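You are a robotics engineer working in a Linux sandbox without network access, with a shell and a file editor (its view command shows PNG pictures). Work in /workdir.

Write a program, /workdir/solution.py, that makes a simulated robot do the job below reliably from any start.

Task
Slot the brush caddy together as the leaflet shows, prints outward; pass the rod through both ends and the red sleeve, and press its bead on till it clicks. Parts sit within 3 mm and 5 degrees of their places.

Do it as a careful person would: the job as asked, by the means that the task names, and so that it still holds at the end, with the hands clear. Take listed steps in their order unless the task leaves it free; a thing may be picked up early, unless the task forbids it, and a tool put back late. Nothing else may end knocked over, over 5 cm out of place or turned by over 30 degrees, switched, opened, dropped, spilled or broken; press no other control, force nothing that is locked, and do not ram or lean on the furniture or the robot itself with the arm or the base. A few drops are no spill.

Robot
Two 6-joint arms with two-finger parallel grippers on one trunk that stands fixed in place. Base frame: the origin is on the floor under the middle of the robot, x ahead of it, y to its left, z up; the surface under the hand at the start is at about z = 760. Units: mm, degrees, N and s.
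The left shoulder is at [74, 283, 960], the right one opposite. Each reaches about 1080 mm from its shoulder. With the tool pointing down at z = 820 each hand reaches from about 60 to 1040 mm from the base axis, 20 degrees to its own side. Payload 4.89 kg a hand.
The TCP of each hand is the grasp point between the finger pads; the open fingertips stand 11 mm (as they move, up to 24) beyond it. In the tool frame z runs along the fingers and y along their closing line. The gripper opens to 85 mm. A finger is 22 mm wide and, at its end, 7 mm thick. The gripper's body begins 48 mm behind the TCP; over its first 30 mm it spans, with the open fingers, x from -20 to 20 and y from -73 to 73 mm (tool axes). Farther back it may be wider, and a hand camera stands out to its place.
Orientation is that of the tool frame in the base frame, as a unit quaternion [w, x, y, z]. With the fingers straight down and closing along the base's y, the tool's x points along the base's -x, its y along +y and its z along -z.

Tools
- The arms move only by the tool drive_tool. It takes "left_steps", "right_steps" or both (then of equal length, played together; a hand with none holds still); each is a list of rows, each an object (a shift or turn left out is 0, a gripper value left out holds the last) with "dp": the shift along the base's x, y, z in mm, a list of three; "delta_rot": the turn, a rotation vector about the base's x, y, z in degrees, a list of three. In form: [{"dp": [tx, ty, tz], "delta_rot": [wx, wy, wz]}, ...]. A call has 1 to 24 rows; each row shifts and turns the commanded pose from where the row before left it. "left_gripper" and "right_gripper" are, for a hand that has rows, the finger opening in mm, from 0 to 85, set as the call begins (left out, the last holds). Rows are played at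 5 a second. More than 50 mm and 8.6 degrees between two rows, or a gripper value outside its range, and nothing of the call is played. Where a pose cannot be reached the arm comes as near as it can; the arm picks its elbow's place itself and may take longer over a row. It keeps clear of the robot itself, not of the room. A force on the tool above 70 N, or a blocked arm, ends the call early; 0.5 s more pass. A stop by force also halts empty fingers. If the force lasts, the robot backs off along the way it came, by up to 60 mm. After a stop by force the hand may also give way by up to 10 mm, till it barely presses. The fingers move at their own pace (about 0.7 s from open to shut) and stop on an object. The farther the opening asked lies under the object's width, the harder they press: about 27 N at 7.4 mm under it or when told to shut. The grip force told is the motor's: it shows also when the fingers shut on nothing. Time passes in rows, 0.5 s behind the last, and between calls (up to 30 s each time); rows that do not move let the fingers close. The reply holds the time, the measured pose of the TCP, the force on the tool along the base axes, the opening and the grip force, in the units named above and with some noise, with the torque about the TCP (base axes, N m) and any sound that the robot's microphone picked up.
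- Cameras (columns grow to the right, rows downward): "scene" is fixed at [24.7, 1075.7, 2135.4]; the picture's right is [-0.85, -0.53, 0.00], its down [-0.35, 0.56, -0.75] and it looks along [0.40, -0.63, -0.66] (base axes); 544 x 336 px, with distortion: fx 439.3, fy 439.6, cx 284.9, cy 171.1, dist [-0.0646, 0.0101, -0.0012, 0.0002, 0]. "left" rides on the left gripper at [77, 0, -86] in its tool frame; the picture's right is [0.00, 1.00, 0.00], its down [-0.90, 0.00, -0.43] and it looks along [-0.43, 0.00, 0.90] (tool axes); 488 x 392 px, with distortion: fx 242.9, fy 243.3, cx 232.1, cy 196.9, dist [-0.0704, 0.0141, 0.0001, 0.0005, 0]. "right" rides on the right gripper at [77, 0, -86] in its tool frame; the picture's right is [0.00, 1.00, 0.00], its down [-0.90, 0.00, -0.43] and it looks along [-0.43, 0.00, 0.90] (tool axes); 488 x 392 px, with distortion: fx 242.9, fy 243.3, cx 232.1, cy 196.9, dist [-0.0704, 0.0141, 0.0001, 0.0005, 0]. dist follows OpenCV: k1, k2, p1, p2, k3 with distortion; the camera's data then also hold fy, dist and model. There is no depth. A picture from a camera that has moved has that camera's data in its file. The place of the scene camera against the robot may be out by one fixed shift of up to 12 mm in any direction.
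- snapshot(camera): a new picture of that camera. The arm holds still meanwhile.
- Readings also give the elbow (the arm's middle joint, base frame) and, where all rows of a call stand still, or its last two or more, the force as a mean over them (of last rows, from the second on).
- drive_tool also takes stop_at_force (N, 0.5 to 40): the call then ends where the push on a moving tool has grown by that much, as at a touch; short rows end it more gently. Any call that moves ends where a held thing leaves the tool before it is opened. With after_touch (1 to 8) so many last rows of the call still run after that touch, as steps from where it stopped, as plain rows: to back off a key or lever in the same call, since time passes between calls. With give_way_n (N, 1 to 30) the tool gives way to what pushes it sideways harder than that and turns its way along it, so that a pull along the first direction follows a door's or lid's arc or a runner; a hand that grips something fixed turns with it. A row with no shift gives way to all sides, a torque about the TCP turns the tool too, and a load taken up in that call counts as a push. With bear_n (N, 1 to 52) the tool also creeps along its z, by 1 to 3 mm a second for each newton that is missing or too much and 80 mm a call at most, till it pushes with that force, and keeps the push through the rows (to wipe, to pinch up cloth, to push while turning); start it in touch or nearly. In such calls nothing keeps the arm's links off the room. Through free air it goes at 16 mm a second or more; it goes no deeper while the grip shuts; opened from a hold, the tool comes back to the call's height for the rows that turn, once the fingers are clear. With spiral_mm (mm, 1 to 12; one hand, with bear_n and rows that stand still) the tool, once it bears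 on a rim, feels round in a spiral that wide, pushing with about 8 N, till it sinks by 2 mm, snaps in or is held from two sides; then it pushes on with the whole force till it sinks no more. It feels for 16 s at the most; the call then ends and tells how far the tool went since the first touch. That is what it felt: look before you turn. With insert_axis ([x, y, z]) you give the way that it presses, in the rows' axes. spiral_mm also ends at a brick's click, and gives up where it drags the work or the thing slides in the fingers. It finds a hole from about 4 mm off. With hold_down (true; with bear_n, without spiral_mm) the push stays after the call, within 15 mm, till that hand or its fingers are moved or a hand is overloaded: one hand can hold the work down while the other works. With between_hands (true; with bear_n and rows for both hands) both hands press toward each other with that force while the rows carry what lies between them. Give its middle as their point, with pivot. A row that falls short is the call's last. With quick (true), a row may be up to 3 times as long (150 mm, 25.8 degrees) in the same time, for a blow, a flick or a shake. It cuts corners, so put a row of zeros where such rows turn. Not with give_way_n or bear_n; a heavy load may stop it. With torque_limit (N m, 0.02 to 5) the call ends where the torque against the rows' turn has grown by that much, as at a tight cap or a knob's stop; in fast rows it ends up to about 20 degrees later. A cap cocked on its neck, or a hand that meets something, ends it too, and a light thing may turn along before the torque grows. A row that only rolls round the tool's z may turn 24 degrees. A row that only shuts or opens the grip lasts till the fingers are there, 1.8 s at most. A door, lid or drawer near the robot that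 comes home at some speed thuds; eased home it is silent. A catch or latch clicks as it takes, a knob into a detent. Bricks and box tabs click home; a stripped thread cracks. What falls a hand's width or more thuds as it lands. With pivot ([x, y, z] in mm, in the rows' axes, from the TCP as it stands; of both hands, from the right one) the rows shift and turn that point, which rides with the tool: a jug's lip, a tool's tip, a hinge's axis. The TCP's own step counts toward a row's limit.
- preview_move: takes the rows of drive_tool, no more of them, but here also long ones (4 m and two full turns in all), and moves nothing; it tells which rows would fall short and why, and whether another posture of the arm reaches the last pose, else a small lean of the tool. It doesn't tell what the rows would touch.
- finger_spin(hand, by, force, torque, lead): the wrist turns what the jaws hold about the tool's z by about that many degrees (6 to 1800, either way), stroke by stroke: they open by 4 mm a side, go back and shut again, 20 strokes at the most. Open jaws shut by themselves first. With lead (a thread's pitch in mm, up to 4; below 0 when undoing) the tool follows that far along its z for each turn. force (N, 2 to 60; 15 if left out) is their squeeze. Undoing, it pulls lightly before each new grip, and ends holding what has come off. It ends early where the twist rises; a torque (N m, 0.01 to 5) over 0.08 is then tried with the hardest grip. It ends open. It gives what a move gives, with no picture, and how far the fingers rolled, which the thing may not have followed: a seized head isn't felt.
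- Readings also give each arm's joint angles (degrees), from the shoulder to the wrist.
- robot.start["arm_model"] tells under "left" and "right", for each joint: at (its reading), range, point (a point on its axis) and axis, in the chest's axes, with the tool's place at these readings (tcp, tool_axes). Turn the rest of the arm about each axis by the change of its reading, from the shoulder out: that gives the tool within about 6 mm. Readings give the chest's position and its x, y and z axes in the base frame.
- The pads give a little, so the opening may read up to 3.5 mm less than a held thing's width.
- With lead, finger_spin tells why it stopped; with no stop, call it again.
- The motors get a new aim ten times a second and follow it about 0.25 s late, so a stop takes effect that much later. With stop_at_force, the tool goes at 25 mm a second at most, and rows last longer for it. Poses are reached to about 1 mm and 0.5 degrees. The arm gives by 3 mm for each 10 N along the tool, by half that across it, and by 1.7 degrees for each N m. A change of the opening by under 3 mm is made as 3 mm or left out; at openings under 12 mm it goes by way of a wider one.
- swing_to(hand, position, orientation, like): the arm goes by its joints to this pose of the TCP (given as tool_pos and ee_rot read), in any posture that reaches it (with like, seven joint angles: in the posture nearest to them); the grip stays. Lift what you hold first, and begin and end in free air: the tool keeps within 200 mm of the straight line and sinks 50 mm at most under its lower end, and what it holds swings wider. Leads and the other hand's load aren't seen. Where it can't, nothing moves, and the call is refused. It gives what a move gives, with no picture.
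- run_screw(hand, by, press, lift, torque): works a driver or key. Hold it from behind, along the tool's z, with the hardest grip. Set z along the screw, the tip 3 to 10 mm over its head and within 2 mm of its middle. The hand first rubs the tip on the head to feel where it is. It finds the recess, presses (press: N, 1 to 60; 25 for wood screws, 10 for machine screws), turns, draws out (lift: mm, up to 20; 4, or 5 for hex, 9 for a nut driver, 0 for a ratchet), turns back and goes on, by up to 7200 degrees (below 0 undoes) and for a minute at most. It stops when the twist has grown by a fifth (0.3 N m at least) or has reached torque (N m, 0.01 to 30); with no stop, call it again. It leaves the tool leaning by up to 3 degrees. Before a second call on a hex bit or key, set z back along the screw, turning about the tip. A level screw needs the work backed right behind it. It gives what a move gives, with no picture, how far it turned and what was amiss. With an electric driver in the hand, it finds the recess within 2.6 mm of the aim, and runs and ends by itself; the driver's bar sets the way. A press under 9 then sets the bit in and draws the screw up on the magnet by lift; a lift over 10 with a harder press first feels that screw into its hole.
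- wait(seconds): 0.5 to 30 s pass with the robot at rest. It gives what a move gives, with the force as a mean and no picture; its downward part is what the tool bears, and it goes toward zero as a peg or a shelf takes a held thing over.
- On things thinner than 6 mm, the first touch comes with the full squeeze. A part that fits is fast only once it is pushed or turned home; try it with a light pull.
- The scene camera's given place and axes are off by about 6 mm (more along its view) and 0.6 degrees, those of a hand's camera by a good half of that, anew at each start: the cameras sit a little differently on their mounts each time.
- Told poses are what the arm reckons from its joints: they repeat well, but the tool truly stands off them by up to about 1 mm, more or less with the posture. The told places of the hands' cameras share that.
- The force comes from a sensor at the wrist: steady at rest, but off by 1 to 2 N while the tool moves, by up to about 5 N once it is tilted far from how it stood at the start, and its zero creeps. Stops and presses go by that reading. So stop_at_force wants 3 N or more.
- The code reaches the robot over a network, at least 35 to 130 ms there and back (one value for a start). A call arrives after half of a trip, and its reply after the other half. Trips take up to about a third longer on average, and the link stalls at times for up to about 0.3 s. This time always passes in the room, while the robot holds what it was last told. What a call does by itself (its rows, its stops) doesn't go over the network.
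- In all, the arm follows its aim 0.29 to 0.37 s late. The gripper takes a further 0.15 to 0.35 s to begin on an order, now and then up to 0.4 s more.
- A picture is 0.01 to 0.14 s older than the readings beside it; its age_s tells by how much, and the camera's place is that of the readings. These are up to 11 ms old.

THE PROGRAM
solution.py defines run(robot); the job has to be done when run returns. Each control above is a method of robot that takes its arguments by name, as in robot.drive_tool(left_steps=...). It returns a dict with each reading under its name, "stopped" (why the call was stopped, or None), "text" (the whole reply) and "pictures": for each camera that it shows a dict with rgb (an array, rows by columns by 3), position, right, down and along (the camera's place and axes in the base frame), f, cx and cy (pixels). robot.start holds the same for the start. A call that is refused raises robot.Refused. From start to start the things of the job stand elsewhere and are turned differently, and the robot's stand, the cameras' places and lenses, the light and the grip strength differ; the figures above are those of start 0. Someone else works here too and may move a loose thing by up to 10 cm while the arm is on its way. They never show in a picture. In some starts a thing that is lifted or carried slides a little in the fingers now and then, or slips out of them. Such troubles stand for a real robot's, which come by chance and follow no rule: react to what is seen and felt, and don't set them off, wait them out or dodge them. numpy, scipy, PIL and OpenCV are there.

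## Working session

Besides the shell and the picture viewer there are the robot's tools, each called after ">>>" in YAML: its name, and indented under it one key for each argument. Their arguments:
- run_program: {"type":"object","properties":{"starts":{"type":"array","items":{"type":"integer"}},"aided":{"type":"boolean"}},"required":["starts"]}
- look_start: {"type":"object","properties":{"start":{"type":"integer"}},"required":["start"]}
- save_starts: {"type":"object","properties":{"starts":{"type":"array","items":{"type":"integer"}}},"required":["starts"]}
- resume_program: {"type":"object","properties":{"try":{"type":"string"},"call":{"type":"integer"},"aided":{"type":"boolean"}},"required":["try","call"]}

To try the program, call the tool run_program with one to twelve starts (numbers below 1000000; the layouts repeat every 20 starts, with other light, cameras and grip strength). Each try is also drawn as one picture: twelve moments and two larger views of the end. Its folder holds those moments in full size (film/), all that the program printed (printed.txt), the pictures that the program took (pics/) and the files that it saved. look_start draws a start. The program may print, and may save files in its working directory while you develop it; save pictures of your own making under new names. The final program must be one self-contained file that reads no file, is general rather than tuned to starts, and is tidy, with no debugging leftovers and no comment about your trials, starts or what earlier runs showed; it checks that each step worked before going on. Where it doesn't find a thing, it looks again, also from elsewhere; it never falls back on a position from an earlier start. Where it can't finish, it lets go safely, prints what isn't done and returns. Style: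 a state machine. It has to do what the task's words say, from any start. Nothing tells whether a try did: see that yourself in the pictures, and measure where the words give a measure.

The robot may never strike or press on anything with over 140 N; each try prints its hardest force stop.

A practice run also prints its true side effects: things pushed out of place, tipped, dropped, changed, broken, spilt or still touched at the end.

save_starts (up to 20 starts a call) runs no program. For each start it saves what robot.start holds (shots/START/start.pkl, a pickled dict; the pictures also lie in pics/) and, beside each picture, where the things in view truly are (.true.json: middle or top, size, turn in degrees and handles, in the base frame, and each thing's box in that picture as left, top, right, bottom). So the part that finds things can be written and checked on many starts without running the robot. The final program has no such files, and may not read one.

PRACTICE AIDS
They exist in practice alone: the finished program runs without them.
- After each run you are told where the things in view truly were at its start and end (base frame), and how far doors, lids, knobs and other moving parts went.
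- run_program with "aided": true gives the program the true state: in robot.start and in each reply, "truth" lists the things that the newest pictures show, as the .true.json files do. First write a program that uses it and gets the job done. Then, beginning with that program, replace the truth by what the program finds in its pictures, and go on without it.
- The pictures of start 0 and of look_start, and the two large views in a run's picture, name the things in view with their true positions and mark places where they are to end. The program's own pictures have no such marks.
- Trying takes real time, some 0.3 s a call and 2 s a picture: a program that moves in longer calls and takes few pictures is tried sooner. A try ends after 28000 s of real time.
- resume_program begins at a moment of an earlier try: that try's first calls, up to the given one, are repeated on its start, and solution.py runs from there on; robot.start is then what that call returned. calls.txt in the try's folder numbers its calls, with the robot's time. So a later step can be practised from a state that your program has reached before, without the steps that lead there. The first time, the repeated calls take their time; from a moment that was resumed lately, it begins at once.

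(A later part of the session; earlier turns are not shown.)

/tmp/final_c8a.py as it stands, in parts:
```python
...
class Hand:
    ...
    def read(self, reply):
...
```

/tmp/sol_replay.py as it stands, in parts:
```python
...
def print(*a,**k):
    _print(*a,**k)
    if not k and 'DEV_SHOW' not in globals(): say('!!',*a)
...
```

>>> run_program:
  starts: [52,53,54,55,56,57]

```text
start 52: the program ran to its end; ended at 761 s after 476 calls; force stops 0; side effects: none; picture: runs/041_start52/film.png
truly, at the start (base frame, mm): berry end panel middle [550.0, 125.0, 878.0], turned -90.0 degrees; berry end panel middle [490.0, 125.0, 878.0], turned -90.0 degrees; long divider middle [475.0, -340.0, 833.0], turned -90.0 degrees; flower side panel middle [575.0, -340.0, 832.0], turned -90.0 degrees; flower side panel middle [525.0, -340.0, 832.0], turned -90.0 degrees; short divider middle [540.0, 260.0, 828.0], turned -90.0 degrees; short divider middle [485.0, 260.0, 828.0], turned -90.0 degrees; short divider middle [430.0, 260.0, 828.0], turned -90.0 degrees; handle sleeve middle [422.0, -340.0, 825.0], turned 5.0 degrees; handle rod middle [369.0, -336.0, 827.0], turned 180.0 degrees; handle bead middle [415.0, 122.0, 825.0], turned 91.0 degrees; drying box plug middle [720.0, -698.0, 920.0], turned 180.0 degrees; leaflet middle [930.0, -365.0, 1133.0], turned -90.0 degrees; caddy floor middle [470.0, -80.0, 806.0], turned -90.0 degrees; caddy work board middle [470.0, -80.0, 793.0], turned -90.0 degrees; felt block middle [725.0, 55.0, 774.0], turned -55.0 degrees
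truly, at the end (base frame, mm): berry end panel middle [470.0, -165.0, 879.0], turned 0.0 degrees; berry end panel middle [470.0, 5.0, 879.0], turned -180.0 degrees; long divider middle [470.0, -80.0, 834.0], turned -90.0 degrees; flower side panel middle [515.0, -79.0, 844.0], turned 90.0 degrees; flower side panel middle [425.0, -80.0, 844.0], turned -90.0 degrees; short divider middle [470.0, -122.0, 840.0], turned 0.0 degrees; short divider middle [470.0, -79.0, 840.0], turned 0.0 degrees; short divider middle [470.0, -37.0, 840.0], turned 0.0 degrees; handle sleeve middle [470.0, -80.0, 938.0], turned 180.0 degrees; handle rod middle [470.0, -86.0, 939.0], turned -180.0 degrees; handle bead middle [470.0, 20.0, 939.0], turned 177.0 degrees; caddy floor middle [470.0, -80.0, 806.0], turned -90.0 degrees; drying box door middle [801.0, -326.0, 887.0], turned to 0.0 degrees (shut 0.0, open 110.0); mixing cup middle [732.0, 258.0, 795.0], turned -90.0 degrees; caddy work board middle [470.0, -80.0, 793.0], turned -90.0 degrees; paint cup middle [720.0, 350.0, 790.0], turned -90.0 degrees
truly, parts that move: drying box knob turns from -35 (shut) to 35 (open) degrees: -35 at the start, -35 to -35 on the way, -35 at the end; drying box door turns from 0 (shut) to 110 (open) degrees: 0 at the start, 0 to 0 on the way, 0 at the end
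The caddy is together.

start 53: the program ran to its end; ended at 769 s after 479 calls; force stops 0; side effects: none; picture: runs/041_start53/film.png
truly, at the start (base frame, mm): berry end panel middle [500.0, 125.0, 878.0], turned -90.0 degrees; berry end panel middle [440.0, 125.0, 878.0], turned -90.0 degrees; long divider middle [425.0, -340.0, 833.0], turned -90.0 degrees; flower side panel middle [525.0, -340.0, 832.0], turned -90.0 degrees; flower side panel middle [475.0, -340.0, 832.0], turned -90.0 degrees; short divider middle [490.0, 260.0, 828.0], turned -90.0 degrees; short divider middle [435.0, 260.0, 828.0], turned -90.0 degrees; short divider middle [380.0, 260.0, 828.0], turned -90.0 degrees; handle sleeve middle [372.0, -340.0, 825.0], turned 5.0 degrees; handle rod middle [319.0, -336.0, 827.0], turned -180.0 degrees; handle bead middle [365.0, 122.0, 825.0], turned 91.0 degrees; leaflet middle [887.0, -360.0, 1133.0], turned -92.0 degrees; drying box door middle [751.0, -326.0, 887.0], turned to 0.0 degrees (shut 0.0, open 110.0); drying box knob middle [744.0, -504.0, 840.0], turned to -35.0 degrees (shut -35.0, open 35.0); drying box plug middle [670.0, -698.0, 920.0], turned -180.0 degrees; mixing cup middle [682.0, 258.0, 795.0], turned -90.0 degrees
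truly, at the end (base frame, mm): berry end panel middle [420.0, -165.0, 879.0], turned 0.0 degrees; berry end panel middle [420.0, 5.0, 879.0], turned 180.0 degrees; long divider middle [420.0, -80.0, 834.0], turned -90.0 degrees; flower side panel middle [465.0, -80.0, 844.0], turned 90.0 degrees; flower side panel middle [376.0, -79.0, 844.0], turned -90.0 degrees; short divider middle [421.0, -122.0, 840.0], turned 0.0 degrees; short divider middle [421.0, -79.0, 840.0], turned 0.0 degrees; short divider middle [420.0, -38.0, 840.0], turned 0.0 degrees; handle sleeve middle [420.0, -79.0, 938.0], turned 171.0 degrees; handle rod middle [420.0, -85.0, 939.0], turned -180.0 degrees; handle bead middle [420.0, 20.0, 939.0], turned 171.0 degrees; drying box door middle [751.0, -326.0, 887.0], turned to 0.0 degrees (shut 0.0, open 110.0); caddy floor middle [420.0, -80.0, 806.0], turned -90.0 degrees; mixing cup middle [682.0, 258.0, 795.0], turned -90.0 degrees; caddy work board middle [420.0, -80.0, 793.0], turned -90.0 degrees; paint cup middle [670.0, 350.0, 790.0], turned -90.0 degrees
truly, parts that move: drying box door turns from 0 (shut) to 110 (open) degrees: 0 at the start, 0 to 0 on the way, 0 at the end; drying box knob turns from -35 (shut) to 35 (open) degrees: -35 at the start, -35 to -35 on the way, -35 at the end
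The caddy is together.

start 54: the program ran to its end; ended at 781 s after 480 calls; force stops 0; side effects: none; picture: runs/041_start54/film.png
truly, at the start (base frame, mm): berry end panel middle [500.0, 225.0, 878.0], turned -90.0 degrees; berry end panel middle [440.0, 225.0, 878.0], turned -90.0 degrees; long divider middle [425.0, -240.0, 833.0], turned -90.0 degrees; flower side panel middle [525.0, -240.0, 832.0], turned -90.0 degrees; flower side panel middle [475.0, -240.0, 832.0], turned -90.0 degrees; short divider middle [490.0, 360.0, 828.0], turned -90.0 degrees; short divider middle [435.0, 360.0, 828.0], turned -90.0 degrees; short divider middle [380.0, 360.0, 828.0], turned -90.0 degrees; handle sleeve middle [372.0, -240.0, 825.0], turned 5.0 degrees; handle rod middle [319.0, -236.0, 827.0], turned 180.0 degrees; handle bead middle [365.0, 222.0, 825.0], turned 91.0 degrees; drying box door middle [751.0, -226.0, 887.0], turned to 0.0 degrees (shut 0.0, open 110.0); mixing cup middle [682.0, 358.0, 795.0], turned -90.0 degrees; wax tin middle [700.0, 245.0, 770.0], turned -90.0 degrees; caddy floor middle [420.0, 20.0, 806.0], turned -90.0 degrees; paint cup middle [670.0, 450.0, 790.0], turned -90.0 degrees
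truly, at the end (base frame, mm): berry end panel middle [420.0, -65.0, 879.0], turned 0.0 degrees; berry end panel middle [420.0, 105.0, 879.0], turned -180.0 degrees; long divider middle [420.0, 20.0, 834.0], turned -90.0 degrees; flower side panel middle [465.0, 20.0, 844.0], turned 90.0 degrees; flower side panel middle [375.0, 20.0, 844.0], turned -90.0 degrees; short divider middle [420.0, -22.0, 840.0], turned 0.0 degrees; short divider middle [420.0, 20.0, 840.0], turned 0.0 degrees; short divider middle [420.0, 62.0, 840.0], turned 0.0 degrees; handle sleeve middle [420.0, 22.0, 938.0], turned 140.0 degrees; handle rod middle [420.0, 15.0, 939.0], turned 180.0 degrees; handle bead middle [421.0, 120.0, 939.0], turned 145.0 degrees; drying box door middle [751.0, -226.0, 887.0], turned to 0.0 degrees (shut 0.0, open 110.0); caddy floor middle [420.0, 20.0, 806.0], turned -90.0 degrees; mixing cup middle [682.0, 358.0, 795.0], turned -90.0 degrees; caddy work board middle [420.0, 20.0, 793.0], turned -90.0 degrees; paint cup middle [670.0, 450.0, 790.0], turned -90.0 degrees
truly, parts that move: drying box door turns from 0 (shut) to 110 (open) degrees: 0 at the start, 0 to 0 on the way, 0 at the end; drying box knob turns from -35 (shut) to 35 (open) degrees: -35 at the start, -35 to -35 on the way, -35 at the end
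The caddy is together.

start 55: the program ran to its end; ended at 769 s after 478 calls; force stops 0; side effects: none; picture: runs/041_start55/film.png
truly, at the start (base frame, mm): berry end panel middle [550.0, 175.0, 878.0], turned -90.0 degrees; berry end panel middle [490.0, 175.0, 878.0], turned -90.0 degrees; long divider middle [475.0, -290.0, 833.0], turned -90.0 degrees; flower side panel middle [575.0, -290.0, 832.0], turned -90.0 degrees; flower side panel middle [525.0, -290.0, 832.0], turned -90.0 degrees; short divider middle [540.0, 310.0, 828.0], turned -90.0 degrees; short divider middle [485.0, 310.0, 828.0], turned -90.0 degrees; short divider middle [430.0, 310.0, 828.0], turned -90.0 degrees; handle sleeve middle [422.0, -290.0, 825.0], turned 5.0 degrees; handle rod middle [369.0, -286.0, 827.0], turned 180.0 degrees; handle bead middle [415.0, 172.0, 825.0], turned 91.0 degrees; felt block middle [725.0, 105.0, 774.0], turned -55.0 degrees; caddy floor middle [470.0, -30.0, 806.0], turned -90.0 degrees; drying box door middle [801.0, -276.0, 887.0], turned to 0.0 degrees (shut 0.0, open 110.0); wax tin middle [750.0, 195.0, 770.0], turned -90.0 degrees; caddy work board middle [470.0, -30.0, 793.0], turned -90.0 degrees
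truly, at the end (base frame, mm): berry end panel middle [470.0, -115.0, 879.0], turned 0.0 degrees; berry end panel middle [470.0, 55.0, 879.0], turned 180.0 degrees; long divider middle [470.0, -30.0, 834.0], turned -90.0 degrees; flower side panel middle [515.0, -30.0, 844.0], turned 90.0 degrees; flower side panel middle [425.0, -30.0, 844.0], turned -90.0 degrees; short divider middle [470.0, -72.0, 840.0], turned 0.0 degrees; short divider middle [470.0, -30.0, 840.0], turned 0.0 degrees; short divider middle [470.0, 12.0, 840.0], turned 0.0 degrees; handle sleeve middle [471.0, -29.0, 938.0], turned -2.0 degrees; handle rod middle [471.0, -35.0, 939.0], turned 180.0 degrees; handle bead middle [471.0, 70.0, 939.0], turned 178.0 degrees; drying box door middle [801.0, -276.0, 887.0], turned to 0.0 degrees (shut 0.0, open 110.0); caddy floor middle [470.0, -30.0, 806.0], turned -90.0 degrees; mixing cup middle [732.0, 308.0, 795.0], turned -90.0 degrees; caddy work board middle [470.0, -30.0, 793.0], turned -90.0 degrees; paint cup middle [720.0, 400.0, 790.0], turned -90.0 degrees
truly, parts that move: drying box door turns from 0 (shut) to 110 (open) degrees: 0 at the start, 0 to 0 on the way, 0 at the end; drying box knob turns from -35 (shut) to 35 (open) degrees: -35 at the start, -35 to -35 on the way, -35 at the end
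The caddy is together.

start 56: the program ran to its end; ended at 772 s after 476 calls; force stops 0; side effects: none; picture: runs/041_start56/film.png
truly, at the start (base frame, mm): berry end panel middle [650.0, 175.0, 878.0], turned -90.0 degrees; berry end panel middle [590.0, 175.0, 878.0], turned -90.0 degrees; long divider middle [575.0, -290.0, 833.0], turned -90.0 degrees; flower side panel middle [675.0, -290.0, 832.0], turned -90.0 degrees; flower side panel middle [625.0, -290.0, 832.0], turned -90.0 degrees; short divider middle [640.0, 310.0, 828.0], turned -90.0 degrees; short divider middle [585.0, 310.0, 828.0], turned -90.0 degrees; short divider middle [530.0, 310.0, 828.0], turned -90.0 degrees; handle sleeve middle [522.0, -290.0, 825.0], turned 5.0 degrees; handle rod middle [469.0, -286.0, 827.0], turned 180.0 degrees; handle bead middle [515.0, 172.0, 825.0], turned 91.0 degrees; caddy floor middle [570.0, -30.0, 806.0], turned -90.0 degrees; caddy work board middle [570.0, -30.0, 793.0], turned -90.0 degrees; drying box door middle [901.0, -276.0, 887.0], turned to 0.0 degrees (shut 0.0, open 110.0); sponge middle [850.0, -5.0, 776.0]
truly, at the end (base frame, mm): berry end panel middle [570.0, -115.0, 879.0], turned 0.0 degrees; berry end panel middle [570.0, 55.0, 879.0], turned 180.0 degrees; long divider middle [570.0, -30.0, 834.0], turned -90.0 degrees; flower side panel middle [614.0, -30.0, 844.0], turned 90.0 degrees; flower side panel middle [525.0, -30.0, 844.0], turned -90.0 degrees; short divider middle [570.0, -72.0, 840.0], turned 0.0 degrees; short divider middle [570.0, -30.0, 840.0], turned 0.0 degrees; short divider middle [570.0, 12.0, 840.0], turned 0.0 degrees; handle sleeve middle [570.0, -30.0, 938.0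], turned -180.0 degrees; handle rod middle [570.0, -36.0, 939.0], turned -180.0 degrees; handle bead middle [569.0, 70.0, 939.0], turned 180.0 degrees; caddy floor middle [570.0, -30.0, 806.0], turned -90.0 degrees; drying box door middle [901.0, -276.0, 887.0], turned to 0.0 degrees (shut 0.0, open 110.0); mixing cup middle [832.0, 308.0, 795.0], turned -90.0 degrees; caddy work board middle [570.0, -30.0, 793.0], turned -90.0 degrees; paint cup middle [820.0, 400.0, 790.0], turned -90.0 degrees
truly, parts that move: drying box door turns from 0 (shut) to 110 (open) degrees: 0 at the start, 0 to 0 on the way, 0 at the end; drying box knob turns from -35 (shut) to 35 (open) degrees: -35 at the start, -35 to -35 on the way, -35 at the end
The caddy is together.

start 57: the program ran to its end; ended at 756 s after 480 calls; force stops 0; side effects: none; picture: runs/041_start57/film.png
truly, at the start (base frame, mm): berry end panel middle [700.0, 75.0, 878.0], turned -90.0 degrees; berry end panel middle [640.0, 75.0, 878.0], turned -90.0 degrees; long divider middle [625.0, -390.0, 833.0], turned -90.0 degrees; flower side panel middle [725.0, -390.0, 832.0], turned -90.0 degrees; flower side panel middle [675.0, -390.0, 832.0], turned -90.0 degrees; short divider middle [690.0, 210.0, 828.0], turned -90.0 degrees; short divider middle [635.0, 210.0, 828.0], turned -90.0 degrees; short divider middle [580.0, 210.0, 828.0], turned -90.0 degrees; handle sleeve middle [572.0, -390.0, 825.0], turned 5.0 degrees; handle rod middle [519.0, -386.0, 827.0], turned -180.0 degrees; handle bead middle [565.0, 72.0, 825.0], turned 91.0 degrees; drying box door middle [951.0, -376.0, 887.0], turned to 0.0 degrees (shut 0.0, open 110.0); caddy floor middle [620.0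, -130.0, 806.0], turned -90.0 degrees; caddy work board middle [620.0, -130.0, 793.0], turned -90.0 degrees; drying box knob middle [944.0, -554.0, 840.0], turned to -35.0 degrees (shut -35.0, open 35.0); leaflet middle [1080.0, -415.0, 1133.0], turned -90.0 degrees
truly, at the end (base frame, mm): berry end panel middle [619.0, -214.0, 879.0], turned 0.0 degrees; berry end panel middle [620.0, -45.0, 879.0], turned 180.0 degrees; long divider middle [620.0, -130.0, 834.0], turned -90.0 degrees; flower side panel middle [665.0, -129.0, 844.0], turned 90.0 degrees; flower side panel middle [575.0, -129.0, 844.0], turned -90.0 degrees; short divider middle [620.0, -172.0, 840.0], turned 0.0 degrees; short divider middle [620.0, -130.0, 840.0], turned 0.0 degrees; short divider middle [619.0, -88.0, 840.0], turned 0.0 degrees; handle sleeve middle [619.0, -129.0, 938.0], turned 60.0 degrees; handle rod middle [619.0, -135.0, 939.0], turned 180.0 degrees; handle bead middle [620.0, -30.0, 939.0], turned 178.0 degrees; caddy floor middle [620.0, -130.0, 806.0], turned -90.0 degrees; drying box door middle [951.0, -376.0, 887.0], turned to 0.0 degrees (shut 0.0, open 110.0); mixing cup middle [882.0, 208.0, 795.0], turned -90.0 degrees; caddy work board middle [620.0, -130.0, 793.0], turned -90.0 degrees; paint cup middle [870.0, 300.0, 790.0], turned -90.0 degrees
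truly, parts that move: drying box door turns from 0 (shut) to 110 (open) degrees: 0 at the start, 0 to 0 on the way, 0 at the end; drying box knob turns from -35 (shut) to 35 (open) degrees: -35 at the start, -35 to -35 on the way, -35 at the end
The caddy is together.
```

View /workdir/runs/041_start57/film.png

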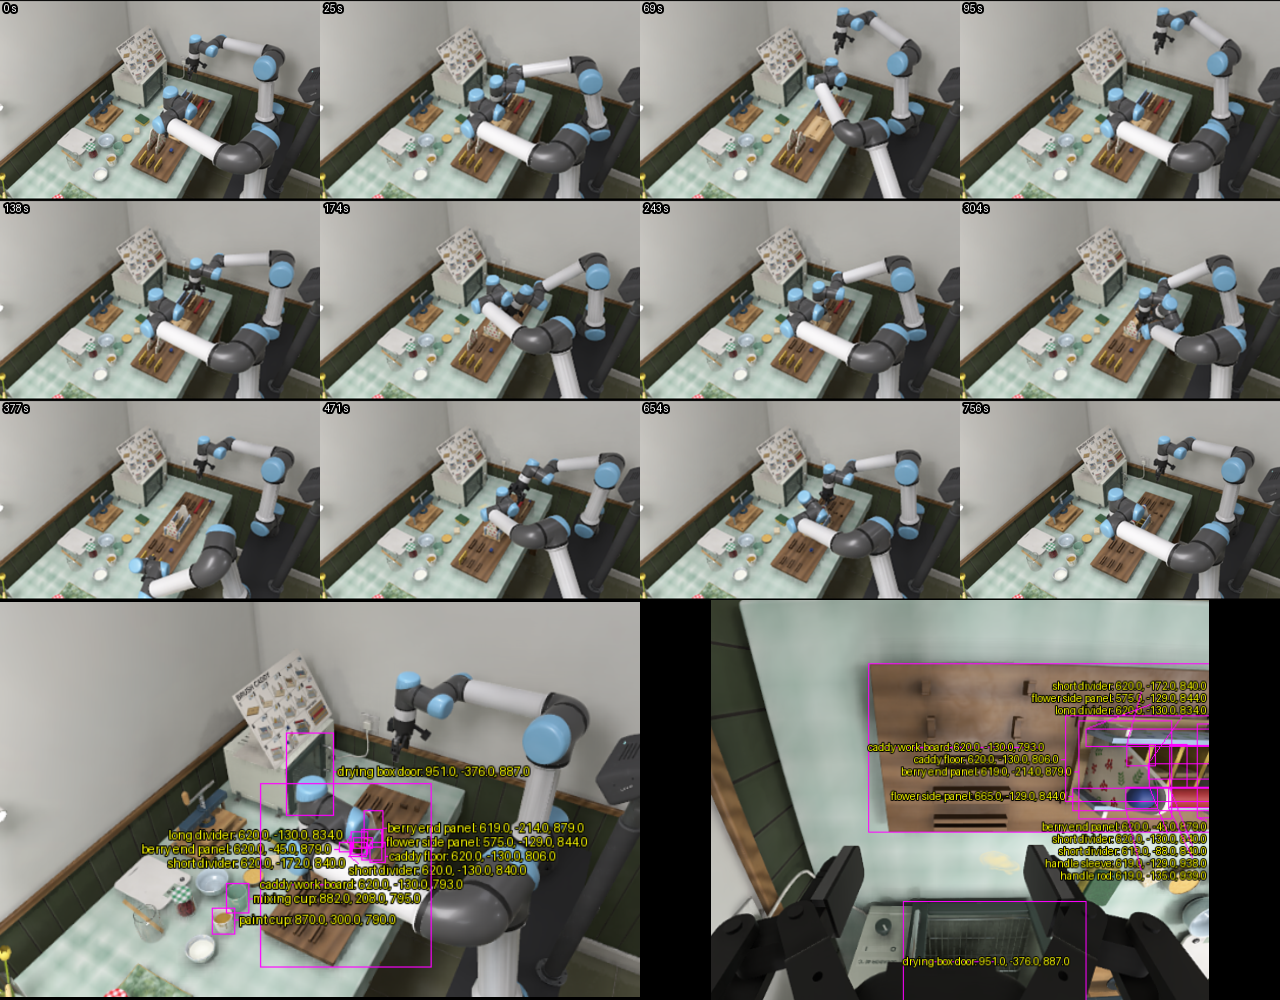

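>>> run_program:
  starts: [58,59,60,61,62,63]

```text
start 58: the program ran to its end; ended at 790 s after 478 calls; force stops 0; side effects: none; picture: runs/042_start58/film.png
truly, at the start (base frame, mm): berry end panel middle [550.0, 225.0, 878.0], turned -90.0 degrees; berry end panel middle [490.0, 225.0, 878.0], turned -90.0 degrees; long divider middle [475.0, -240.0, 833.0], turned -90.0 degrees; flower side panel middle [575.0, -240.0, 832.0], turned -90.0 degrees; flower side panel middle [525.0, -240.0, 832.0], turned -90.0 degrees; short divider middle [540.0, 360.0, 828.0], turned -90.0 degrees; short divider middle [485.0, 360.0, 828.0], turned -90.0 degrees; short divider middle [430.0, 360.0, 828.0], turned -90.0 degrees; handle sleeve middle [422.0, -240.0, 825.0], turned 5.0 degrees; handle rod middle [369.0, -236.0, 827.0], turned -180.0 degrees; handle bead middle [415.0, 222.0, 825.0], turned 91.0 degrees; mixing cup middle [732.0, 358.0, 795.0], turned -90.0 degrees; wax tin middle [750.0, 245.0, 770.0], turned -90.0 degrees; felt block middle [725.0, 155.0, 774.0], turned -55.0 degrees; paint cup middle [720.0, 450.0, 790.0], turned -90.0 degrees; drying box door middle [801.0, -226.0, 887.0], turned to 0.0 degrees (shut 0.0, open 110.0)
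truly, at the end (base frame, mm): berry end panel middle [470.0, -65.0, 879.0], turned 0.0 degrees; berry end panel middle [470.0, 105.0, 879.0], turned -180.0 degrees; long divider middle [470.0, 20.0, 834.0], turned -90.0 degrees; flower side panel middle [515.0, 20.0, 844.0], turned 90.0 degrees; flower side panel middle [425.0, 20.0, 844.0], turned -90.0 degrees; short divider middle [470.0, -22.0, 840.0], turned 0.0 degrees; short divider middle [470.0, 20.0, 840.0], turned 0.0 degrees; short divider middle [470.0, 62.0, 840.0], turned 0.0 degrees; handle sleeve middle [470.0, 22.0, 938.0], turned 162.0 degrees; handle rod middle [470.0, 15.0, 939.0], turned -180.0 degrees; handle bead middle [469.0, 120.0, 939.0], turned 178.0 degrees; drying box door middle [801.0, -226.0, 887.0], turned to 0.0 degrees (shut 0.0, open 110.0); caddy floor middle [470.0, 20.0, 806.0], turned -90.0 degrees; mixing cup middle [732.0, 358.0, 795.0], turned -90.0 degrees; caddy work board middle [470.0, 20.0, 793.0], turned -90.0 degrees; paint cup middle [720.0, 450.0, 790.0], turned -90.0 degrees
truly, parts that move: drying box door turns from 0 (shut) to 110 (open) degrees: 0 at the start, 0 to 0 on the way, 0 at the end; drying box knob turns from -35 (shut) to 35 (open) degrees: -35 at the start, -35 to -35 on the way, -35 at the end
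The caddy is together.

start 59: the program ran to its end; ended at 1063 s after 667 calls; force stops 0; side effects: none; picture: runs/042_start59/film.png
truly, at the start (base frame, mm): berry end panel middle [600.0, 125.0, 878.0], turned -90.0 degrees; berry end panel middle [540.0, 125.0, 878.0], turned -90.0 degrees; long divider middle [525.0, -340.0, 833.0], turned -90.0 degrees; flower side panel middle [625.0, -340.0, 832.0], turned -90.0 degrees; flower side panel middle [575.0, -340.0, 832.0], turned -90.0 degrees; short divider middle [590.0, 260.0, 828.0], turned -90.0 degrees; short divider middle [535.0, 260.0, 828.0], turned -90.0 degrees; short divider middle [480.0, 260.0, 828.0], turned -90.0 degrees; handle sleeve middle [472.0, -340.0, 825.0], turned 5.0 degrees; handle rod middle [419.0, -336.0, 827.0], turned -180.0 degrees; handle bead middle [465.0, 122.0, 825.0], turned 91.0 degrees; caddy floor middle [520.0, -80.0, 806.0], turned -90.0 degrees; caddy work board middle [520.0, -80.0, 793.0], turned -90.0 degrees; felt block middle [775.0, 55.0, 774.0], turned -55.0 degrees; wax tin middle [800.0, 145.0, 770.0], turned -90.0 degrees; drying box door middle [851.0, -326.0, 887.0], turned to 0.0 degrees (shut 0.0, open 110.0)
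truly, at the end (base frame, mm): berry end panel middle [520.0, -165.0, 879.0], turned 0.0 degrees; berry end panel middle [520.0, 5.0, 879.0], turned -180.0 degrees; long divider middle [520.0, -80.0, 834.0], turned -90.0 degrees; flower side panel middle [565.0, -80.0, 844.0], turned 90.0 degrees; flower side panel middle [475.0, -80.0, 844.0], turned -90.0 degrees; short divider middle [520.0, -122.0, 840.0], turned 0.0 degrees; short divider middle [520.0, -80.0, 840.0], turned 0.0 degrees; short divider middle [520.0, -38.0, 840.0], turned 0.0 degrees; handle sleeve middle [520.0, -79.0, 938.0], turned 179.0 degrees; handle rod middle [520.0, -86.0, 939.0], turned -180.0 degrees; handle bead middle [519.0, 19.0, 939.0], turned 0.0 degrees; drying box door middle [851.0, -326.0, 887.0], turned to 0.0 degrees (shut 0.0, open 110.0); caddy floor middle [520.0, -80.0, 806.0], turned -90.0 degrees; mixing cup middle [782.0, 258.0, 795.0], turned -90.0 degrees; caddy work board middle [520.0, -80.0, 793.0], turned -90.0 degrees; paint cup middle [770.0, 350.0, 790.0], turned -90.0 degrees
truly, parts that move: drying box door turns from 0 (shut) to 110 (open) degrees: 0 at the start, 0 to 0 on the way, 0 at the end; drying box knob turns from -35 (shut) to 35 (open) degrees: -35 at the start, -35 to -35 on the way, -35 at the end
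Setback in LINE_UP_PLATE (right end): the left hand met something on its way down
Setback in STRAIGHTEN (right end): the end slipped out of the left hand
Setback in PICK (bead): the bead is not to be seen where it should be
The caddy is together.

start 60: the program ran to its end; ended at 751 s after 483 calls; force stops 0; side effects: none; picture: runs/042_start60/film.png
truly, at the start (base frame, mm): berry end panel middle [700.0, 225.0, 878.0], turned -90.0 degrees; berry end panel middle [640.0, 225.0, 878.0], turned -90.0 degrees; long divider middle [625.0, -240.0, 833.0], turned -90.0 degrees; flower side panel middle [725.0, -240.0, 832.0], turned -90.0 degrees; flower side panel middle [675.0, -240.0, 832.0], turned -90.0 degrees; short divider middle [690.0, 360.0, 828.0], turned -90.0 degrees; short divider middle [635.0, 360.0, 828.0], turned -90.0 degrees; short divider middle [580.0, 360.0, 828.0], turned -90.0 degrees; handle sleeve middle [572.0, -240.0, 825.0], turned 5.0 degrees; handle rod middle [519.0, -236.0, 827.0], turned 180.0 degrees; handle bead middle [565.0, 222.0, 825.0], turned 91.0 degrees; caddy floor middle [620.0, 20.0, 806.0], turned -90.0 degrees; caddy work board middle [620.0, 20.0, 793.0], turned -90.0 degrees
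truly, at the end (base frame, mm): berry end panel middle [620.0, -64.0, 879.0], turned 0.0 degrees; berry end panel middle [620.0, 105.0, 879.0], turned 180.0 degrees; long divider middle [620.0, 20.0, 834.0], turned -90.0 degrees; flower side panel middle [665.0, 20.0, 844.0], turned 90.0 degrees; flower side panel middle [575.0, 20.0, 844.0], turned -90.0 degrees; short divider middle [620.0, -22.0, 840.0], turned 0.0 degrees; short divider middle [620.0, 20.0, 840.0], turned 0.0 degrees; short divider middle [621.0, 62.0, 840.0], turned 0.0 degrees; handle sleeve middle [620.0, 21.0, 938.0], turned 131.0 degrees; handle rod middle [621.0, 14.0, 939.0], turned -180.0 degrees; handle bead middle [620.0, 120.0, 939.0], turned 177.0 degrees; drying box door middle [951.0, -226.0, 887.0], turned to 0.0 degrees (shut 0.0, open 110.0); caddy floor middle [620.0, 20.0, 806.0], turned -90.0 degrees; mixing cup middle [882.0, 358.0, 795.0], turned -90.0 degrees; caddy work board middle [620.0, 20.0, 793.0], turned -90.0 degrees; paint cup middle [870.0, 450.0, 790.0], turned -90.0 degrees
truly, parts that move: drying box door turns from 0 (shut) to 110 (open) degrees: 0 at the start, 0 to 0 on the way, 0 at the end; drying box knob turns from -35 (shut) to 35 (open) degrees: -35 at the start, -35 to -35 on the way, -35 at the end
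The caddy is together.

start 61: the program ran to its end; ended at 782 s after 479 calls; force stops 0; side effects: none; picture: runs/042_start61/film.png
truly, at the start (base frame, mm): berry end panel middle [550.0, 225.0, 878.0], turned -90.0 degrees; berry end panel middle [490.0, 225.0, 878.0], turned -90.0 degrees; long divider middle [475.0, -240.0, 833.0], turned -90.0 degrees; flower side panel middle [575.0, -240.0, 832.0], turned -90.0 degrees; flower side panel middle [525.0, -240.0, 832.0], turned -90.0 degrees; short divider middle [540.0, 360.0, 828.0], turned -90.0 degrees; short divider middle [485.0, 360.0, 828.0], turned -90.0 degrees; short divider middle [430.0, 360.0, 828.0], turned -90.0 degrees; handle sleeve middle [422.0, -240.0, 825.0], turned 5.0 degrees; handle rod middle [369.0, -236.0, 827.0], turned 180.0 degrees; handle bead middle [415.0, 222.0, 825.0], turned 91.0 degrees; drying box door middle [801.0, -226.0, 887.0], turned to 0.0 degrees (shut 0.0, open 110.0); leaflet middle [930.0, -265.0, 1133.0], turned -90.0 degrees; caddy floor middle [470.0, 20.0, 806.0], turned -90.0 degrees; drying box knob middle [794.0, -404.0, 840.0], turned to -35.0 degrees (shut -35.0, open 35.0); caddy work board middle [470.0, 20.0, 793.0], turned -90.0 degrees
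truly, at the end (base frame, mm): berry end panel middle [470.0, -65.0, 879.0], turned 0.0 degrees; berry end panel middle [470.0, 105.0, 879.0], turned -180.0 degrees; long divider middle [470.0, 20.0, 834.0], turned -90.0 degrees; flower side panel middle [515.0, 21.0, 844.0], turned 90.0 degrees; flower side panel middle [425.0, 20.0, 844.0], turned -90.0 degrees; short divider middle [470.0, -22.0, 840.0], turned 0.0 degrees; short divider middle [470.0, 20.0, 840.0], turned 0.0 degrees; short divider middle [470.0, 62.0, 840.0], turned 0.0 degrees; handle sleeve middle [471.0, 21.0, 938.0], turned 3.0 degrees; handle rod middle [471.0, 14.0, 939.0], turned -180.0 degrees; handle bead middle [470.0, 119.0, 939.0], turned 173.0 degrees; drying box door middle [801.0, -226.0, 887.0], turned to 0.0 degrees (shut 0.0, open 110.0); caddy floor middle [470.0, 20.0, 806.0], turned -90.0 degrees; mixing cup middle [732.0, 358.0, 795.0], turned -90.0 degrees; caddy work board middle [470.0, 20.0, 793.0], turned -90.0 degrees; paint cup middle [720.0, 450.0, 790.0], turned -90.0 degrees
truly, parts that move: drying box door turns from 0 (shut) to 110 (open) degrees: 0 at the start, 0 to 0 on the way, 0 at the end; drying box knob turns from -35 (shut) to 35 (open) degrees: -35 at the start, -35 to -35 on the way, -35 at the end
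The caddy is together.

start 62: the program ran to its end; ended at 759 s after 478 calls; force stops 0; side effects: none; picture: runs/042_start62/film.png
truly, at the start (base frame, mm): berry end panel middle [650.0, 175.0, 878.0], turned -90.0 degrees; berry end panel middle [590.0, 175.0, 878.0], turned -90.0 degrees; long divider middle [575.0, -290.0, 833.0], turned -90.0 degrees; flower side panel middle [675.0, -290.0, 832.0], turned -90.0 degrees; flower side panel middle [625.0, -290.0, 832.0], turned -90.0 degrees; short divider middle [640.0, 310.0, 828.0], turned -90.0 degrees; short divider middle [585.0, 310.0, 828.0], turned -90.0 degrees; short divider middle [530.0, 310.0, 828.0], turned -90.0 degrees; handle sleeve middle [522.0, -290.0, 825.0], turned 5.0 degrees; handle rod middle [469.0, -286.0, 827.0], turned 180.0 degrees; handle bead middle [515.0, 172.0, 825.0], turned 91.0 degrees; caddy floor middle [570.0, -30.0, 806.0], turned -90.0 degrees; caddy work board middle [570.0, -30.0, 793.0], turned -90.0 degrees; felt block middle [825.0, 105.0, 774.0], turned -55.0 degrees; mixing cup middle [832.0, 308.0, 795.0], turned -90.0 degrees; wax tin middle [850.0, 195.0, 770.0], turned -90.0 degrees
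truly, at the end (base frame, mm): berry end panel middle [570.0, -115.0, 879.0], turned 0.0 degrees; berry end panel middle [569.0, 55.0, 879.0], turned -180.0 degrees; long divider middle [570.0, -30.0, 834.0], turned -90.0 degrees; flower side panel middle [614.0, -30.0, 844.0], turned 90.0 degrees; flower side panel middle [524.0, -30.0, 844.0], turned -90.0 degrees; short divider middle [570.0, -72.0, 840.0], turned 0.0 degrees; short divider middle [570.0, -30.0, 840.0], turned 0.0 degrees; short divider middle [570.0, 12.0, 840.0], turned 0.0 degrees; handle sleeve middle [570.0, -30.0, 938.0], turned -5.0 degrees; handle rod middle [569.0, -37.0, 939.0], turned -180.0 degrees; handle bead middle [569.0, 69.0, 939.0], turned 0.0 degrees; drying box door middle [901.0, -276.0, 887.0], turned to 0.0 degrees (shut 0.0, open 110.0); caddy floor middle [570.0, -30.0, 806.0], turned -90.0 degrees; mixing cup middle [832.0, 308.0, 795.0], turned -90.0 degrees; caddy work board middle [570.0, -30.0, 793.0], turned -90.0 degrees; paint cup middle [820.0, 400.0, 790.0], turned -90.0 degrees
truly, parts that move: drying box door turns from 0 (shut) to 110 (open) degrees: 0 at the start, 0 to 0 on the way, 0 at the end; drying box knob turns from -35 (shut) to 35 (open) degrees: -35 at the start, -35 to -35 on the way, -35 at the end
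The caddy is together.

start 63: the program ran to its end; ended at 742 s after 479 calls; force stops 0; side effects: none; picture: runs/042_start63/film.png
truly, at the start (base frame, mm): berry end panel middle [650.0, 225.0, 878.0], turned -90.0 degrees; berry end panel middle [590.0, 225.0, 878.0], turned -90.0 degrees; long divider middle [575.0, -240.0, 833.0], turned -90.0 degrees; flower side panel middle [675.0, -240.0, 832.0], turned -90.0 degrees; flower side panel middle [625.0, -240.0, 832.0], turned -90.0 degrees; short divider middle [640.0, 360.0, 828.0], turned -90.0 degrees; short divider middle [585.0, 360.0, 828.0], turned -90.0 degrees; short divider middle [530.0, 360.0, 828.0], turned -90.0 degrees; handle sleeve middle [522.0, -240.0, 825.0], turned 5.0 degrees; handle rod middle [469.0, -236.0, 827.0], turned 180.0 degrees; handle bead middle [515.0, 222.0, 825.0], turned 91.0 degrees; caddy floor middle [570.0, 20.0, 806.0], turned -90.0 degrees; drying box door middle [901.0, -226.0, 887.0], turned to 0.0 degrees (shut 0.0, open 110.0); caddy work board middle [570.0, 20.0, 793.0], turned -90.0 degrees; leaflet middle [1030.0, -265.0, 1133.0], turned -90.0 degrees
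truly, at the end (base frame, mm): berry end panel middle [570.0, -64.0, 879.0], turned 0.0 degrees; berry end panel middle [570.0, 105.0, 879.0], turned 180.0 degrees; long divider middle [570.0, 20.0, 834.0], turned -90.0 degrees; flower side panel middle [615.0, 20.0, 844.0], turned 90.0 degrees; flower side panel middle [526.0, 20.0, 844.0], turned -90.0 degrees; short divider middle [571.0, -22.0, 840.0], turned 0.0 degrees; short divider middle [570.0, 20.0, 840.0], turned 0.0 degrees; short divider middle [570.0, 62.0, 840.0], turned 0.0 degrees; handle sleeve middle [571.0, 22.0, 938.0], turned 148.0 degrees; handle rod middle [571.0, 14.0, 939.0], turned 180.0 degrees; handle bead middle [571.0, 120.0, 939.0], turned 176.0 degrees; drying box door middle [901.0, -226.0, 887.0], turned to 0.0 degrees (shut 0.0, open 110.0); caddy floor middle [570.0, 20.0, 806.0], turned -90.0 degrees; mixing cup middle [832.0, 358.0, 795.0], turned -90.0 degrees; caddy work board middle [570.0, 20.0, 793.0], turned -90.0 degrees; paint cup middle [820.0, 450.0, 790.0], turned -90.0 degrees
truly, parts that move: drying box door turns from 0 (shut) to 110 (open) degrees: 0 at the start, 0 to 0 on the way, 0 at the end; drying box knob turns from -35 (shut) to 35 (open) degrees: -35 at the start, -35 to -35 on the way, -35 at the end
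The caddy is together.
```

```bash
cd /workdir && cmp solution.py /tmp/final_c8a.py && echo same && wc -l solution.py && python -c "import ast;ast.parse(open('solution.py').read());print('parses')" && grep -nE "open\(|truth|pickle|np\.load|imread|imwrite" solution.py | head; for d in runs/041_* runs/042_*; do echo "== $d"; tail -n 6 $d/printed.txt; done
```

```text
same
1935 solution.py
parses
== runs/041_start52
The caddy is together.
== runs/041_start53
The caddy is together.
== runs/041_start54
The caddy is together.
== runs/041_start55
The caddy is together.
== runs/041_start56
The caddy is together.
== runs/041_start57
The caddy is together.
== runs/042_start58
The caddy is together.
== runs/042_start59
Setback in LINE_UP_PLATE (right end): the left hand met something on its way down
Setback in STRAIGHTEN (right end): the end slipped out of the left hand
Setback in PICK (bead): the bead is not to be seen where it should be
The caddy is together.
== runs/042_start60
The caddy is together.
== runs/042_start61
The caddy is together.
== runs/042_start62
The caddy is together.
== runs/042_start63
The caddy is together.
```

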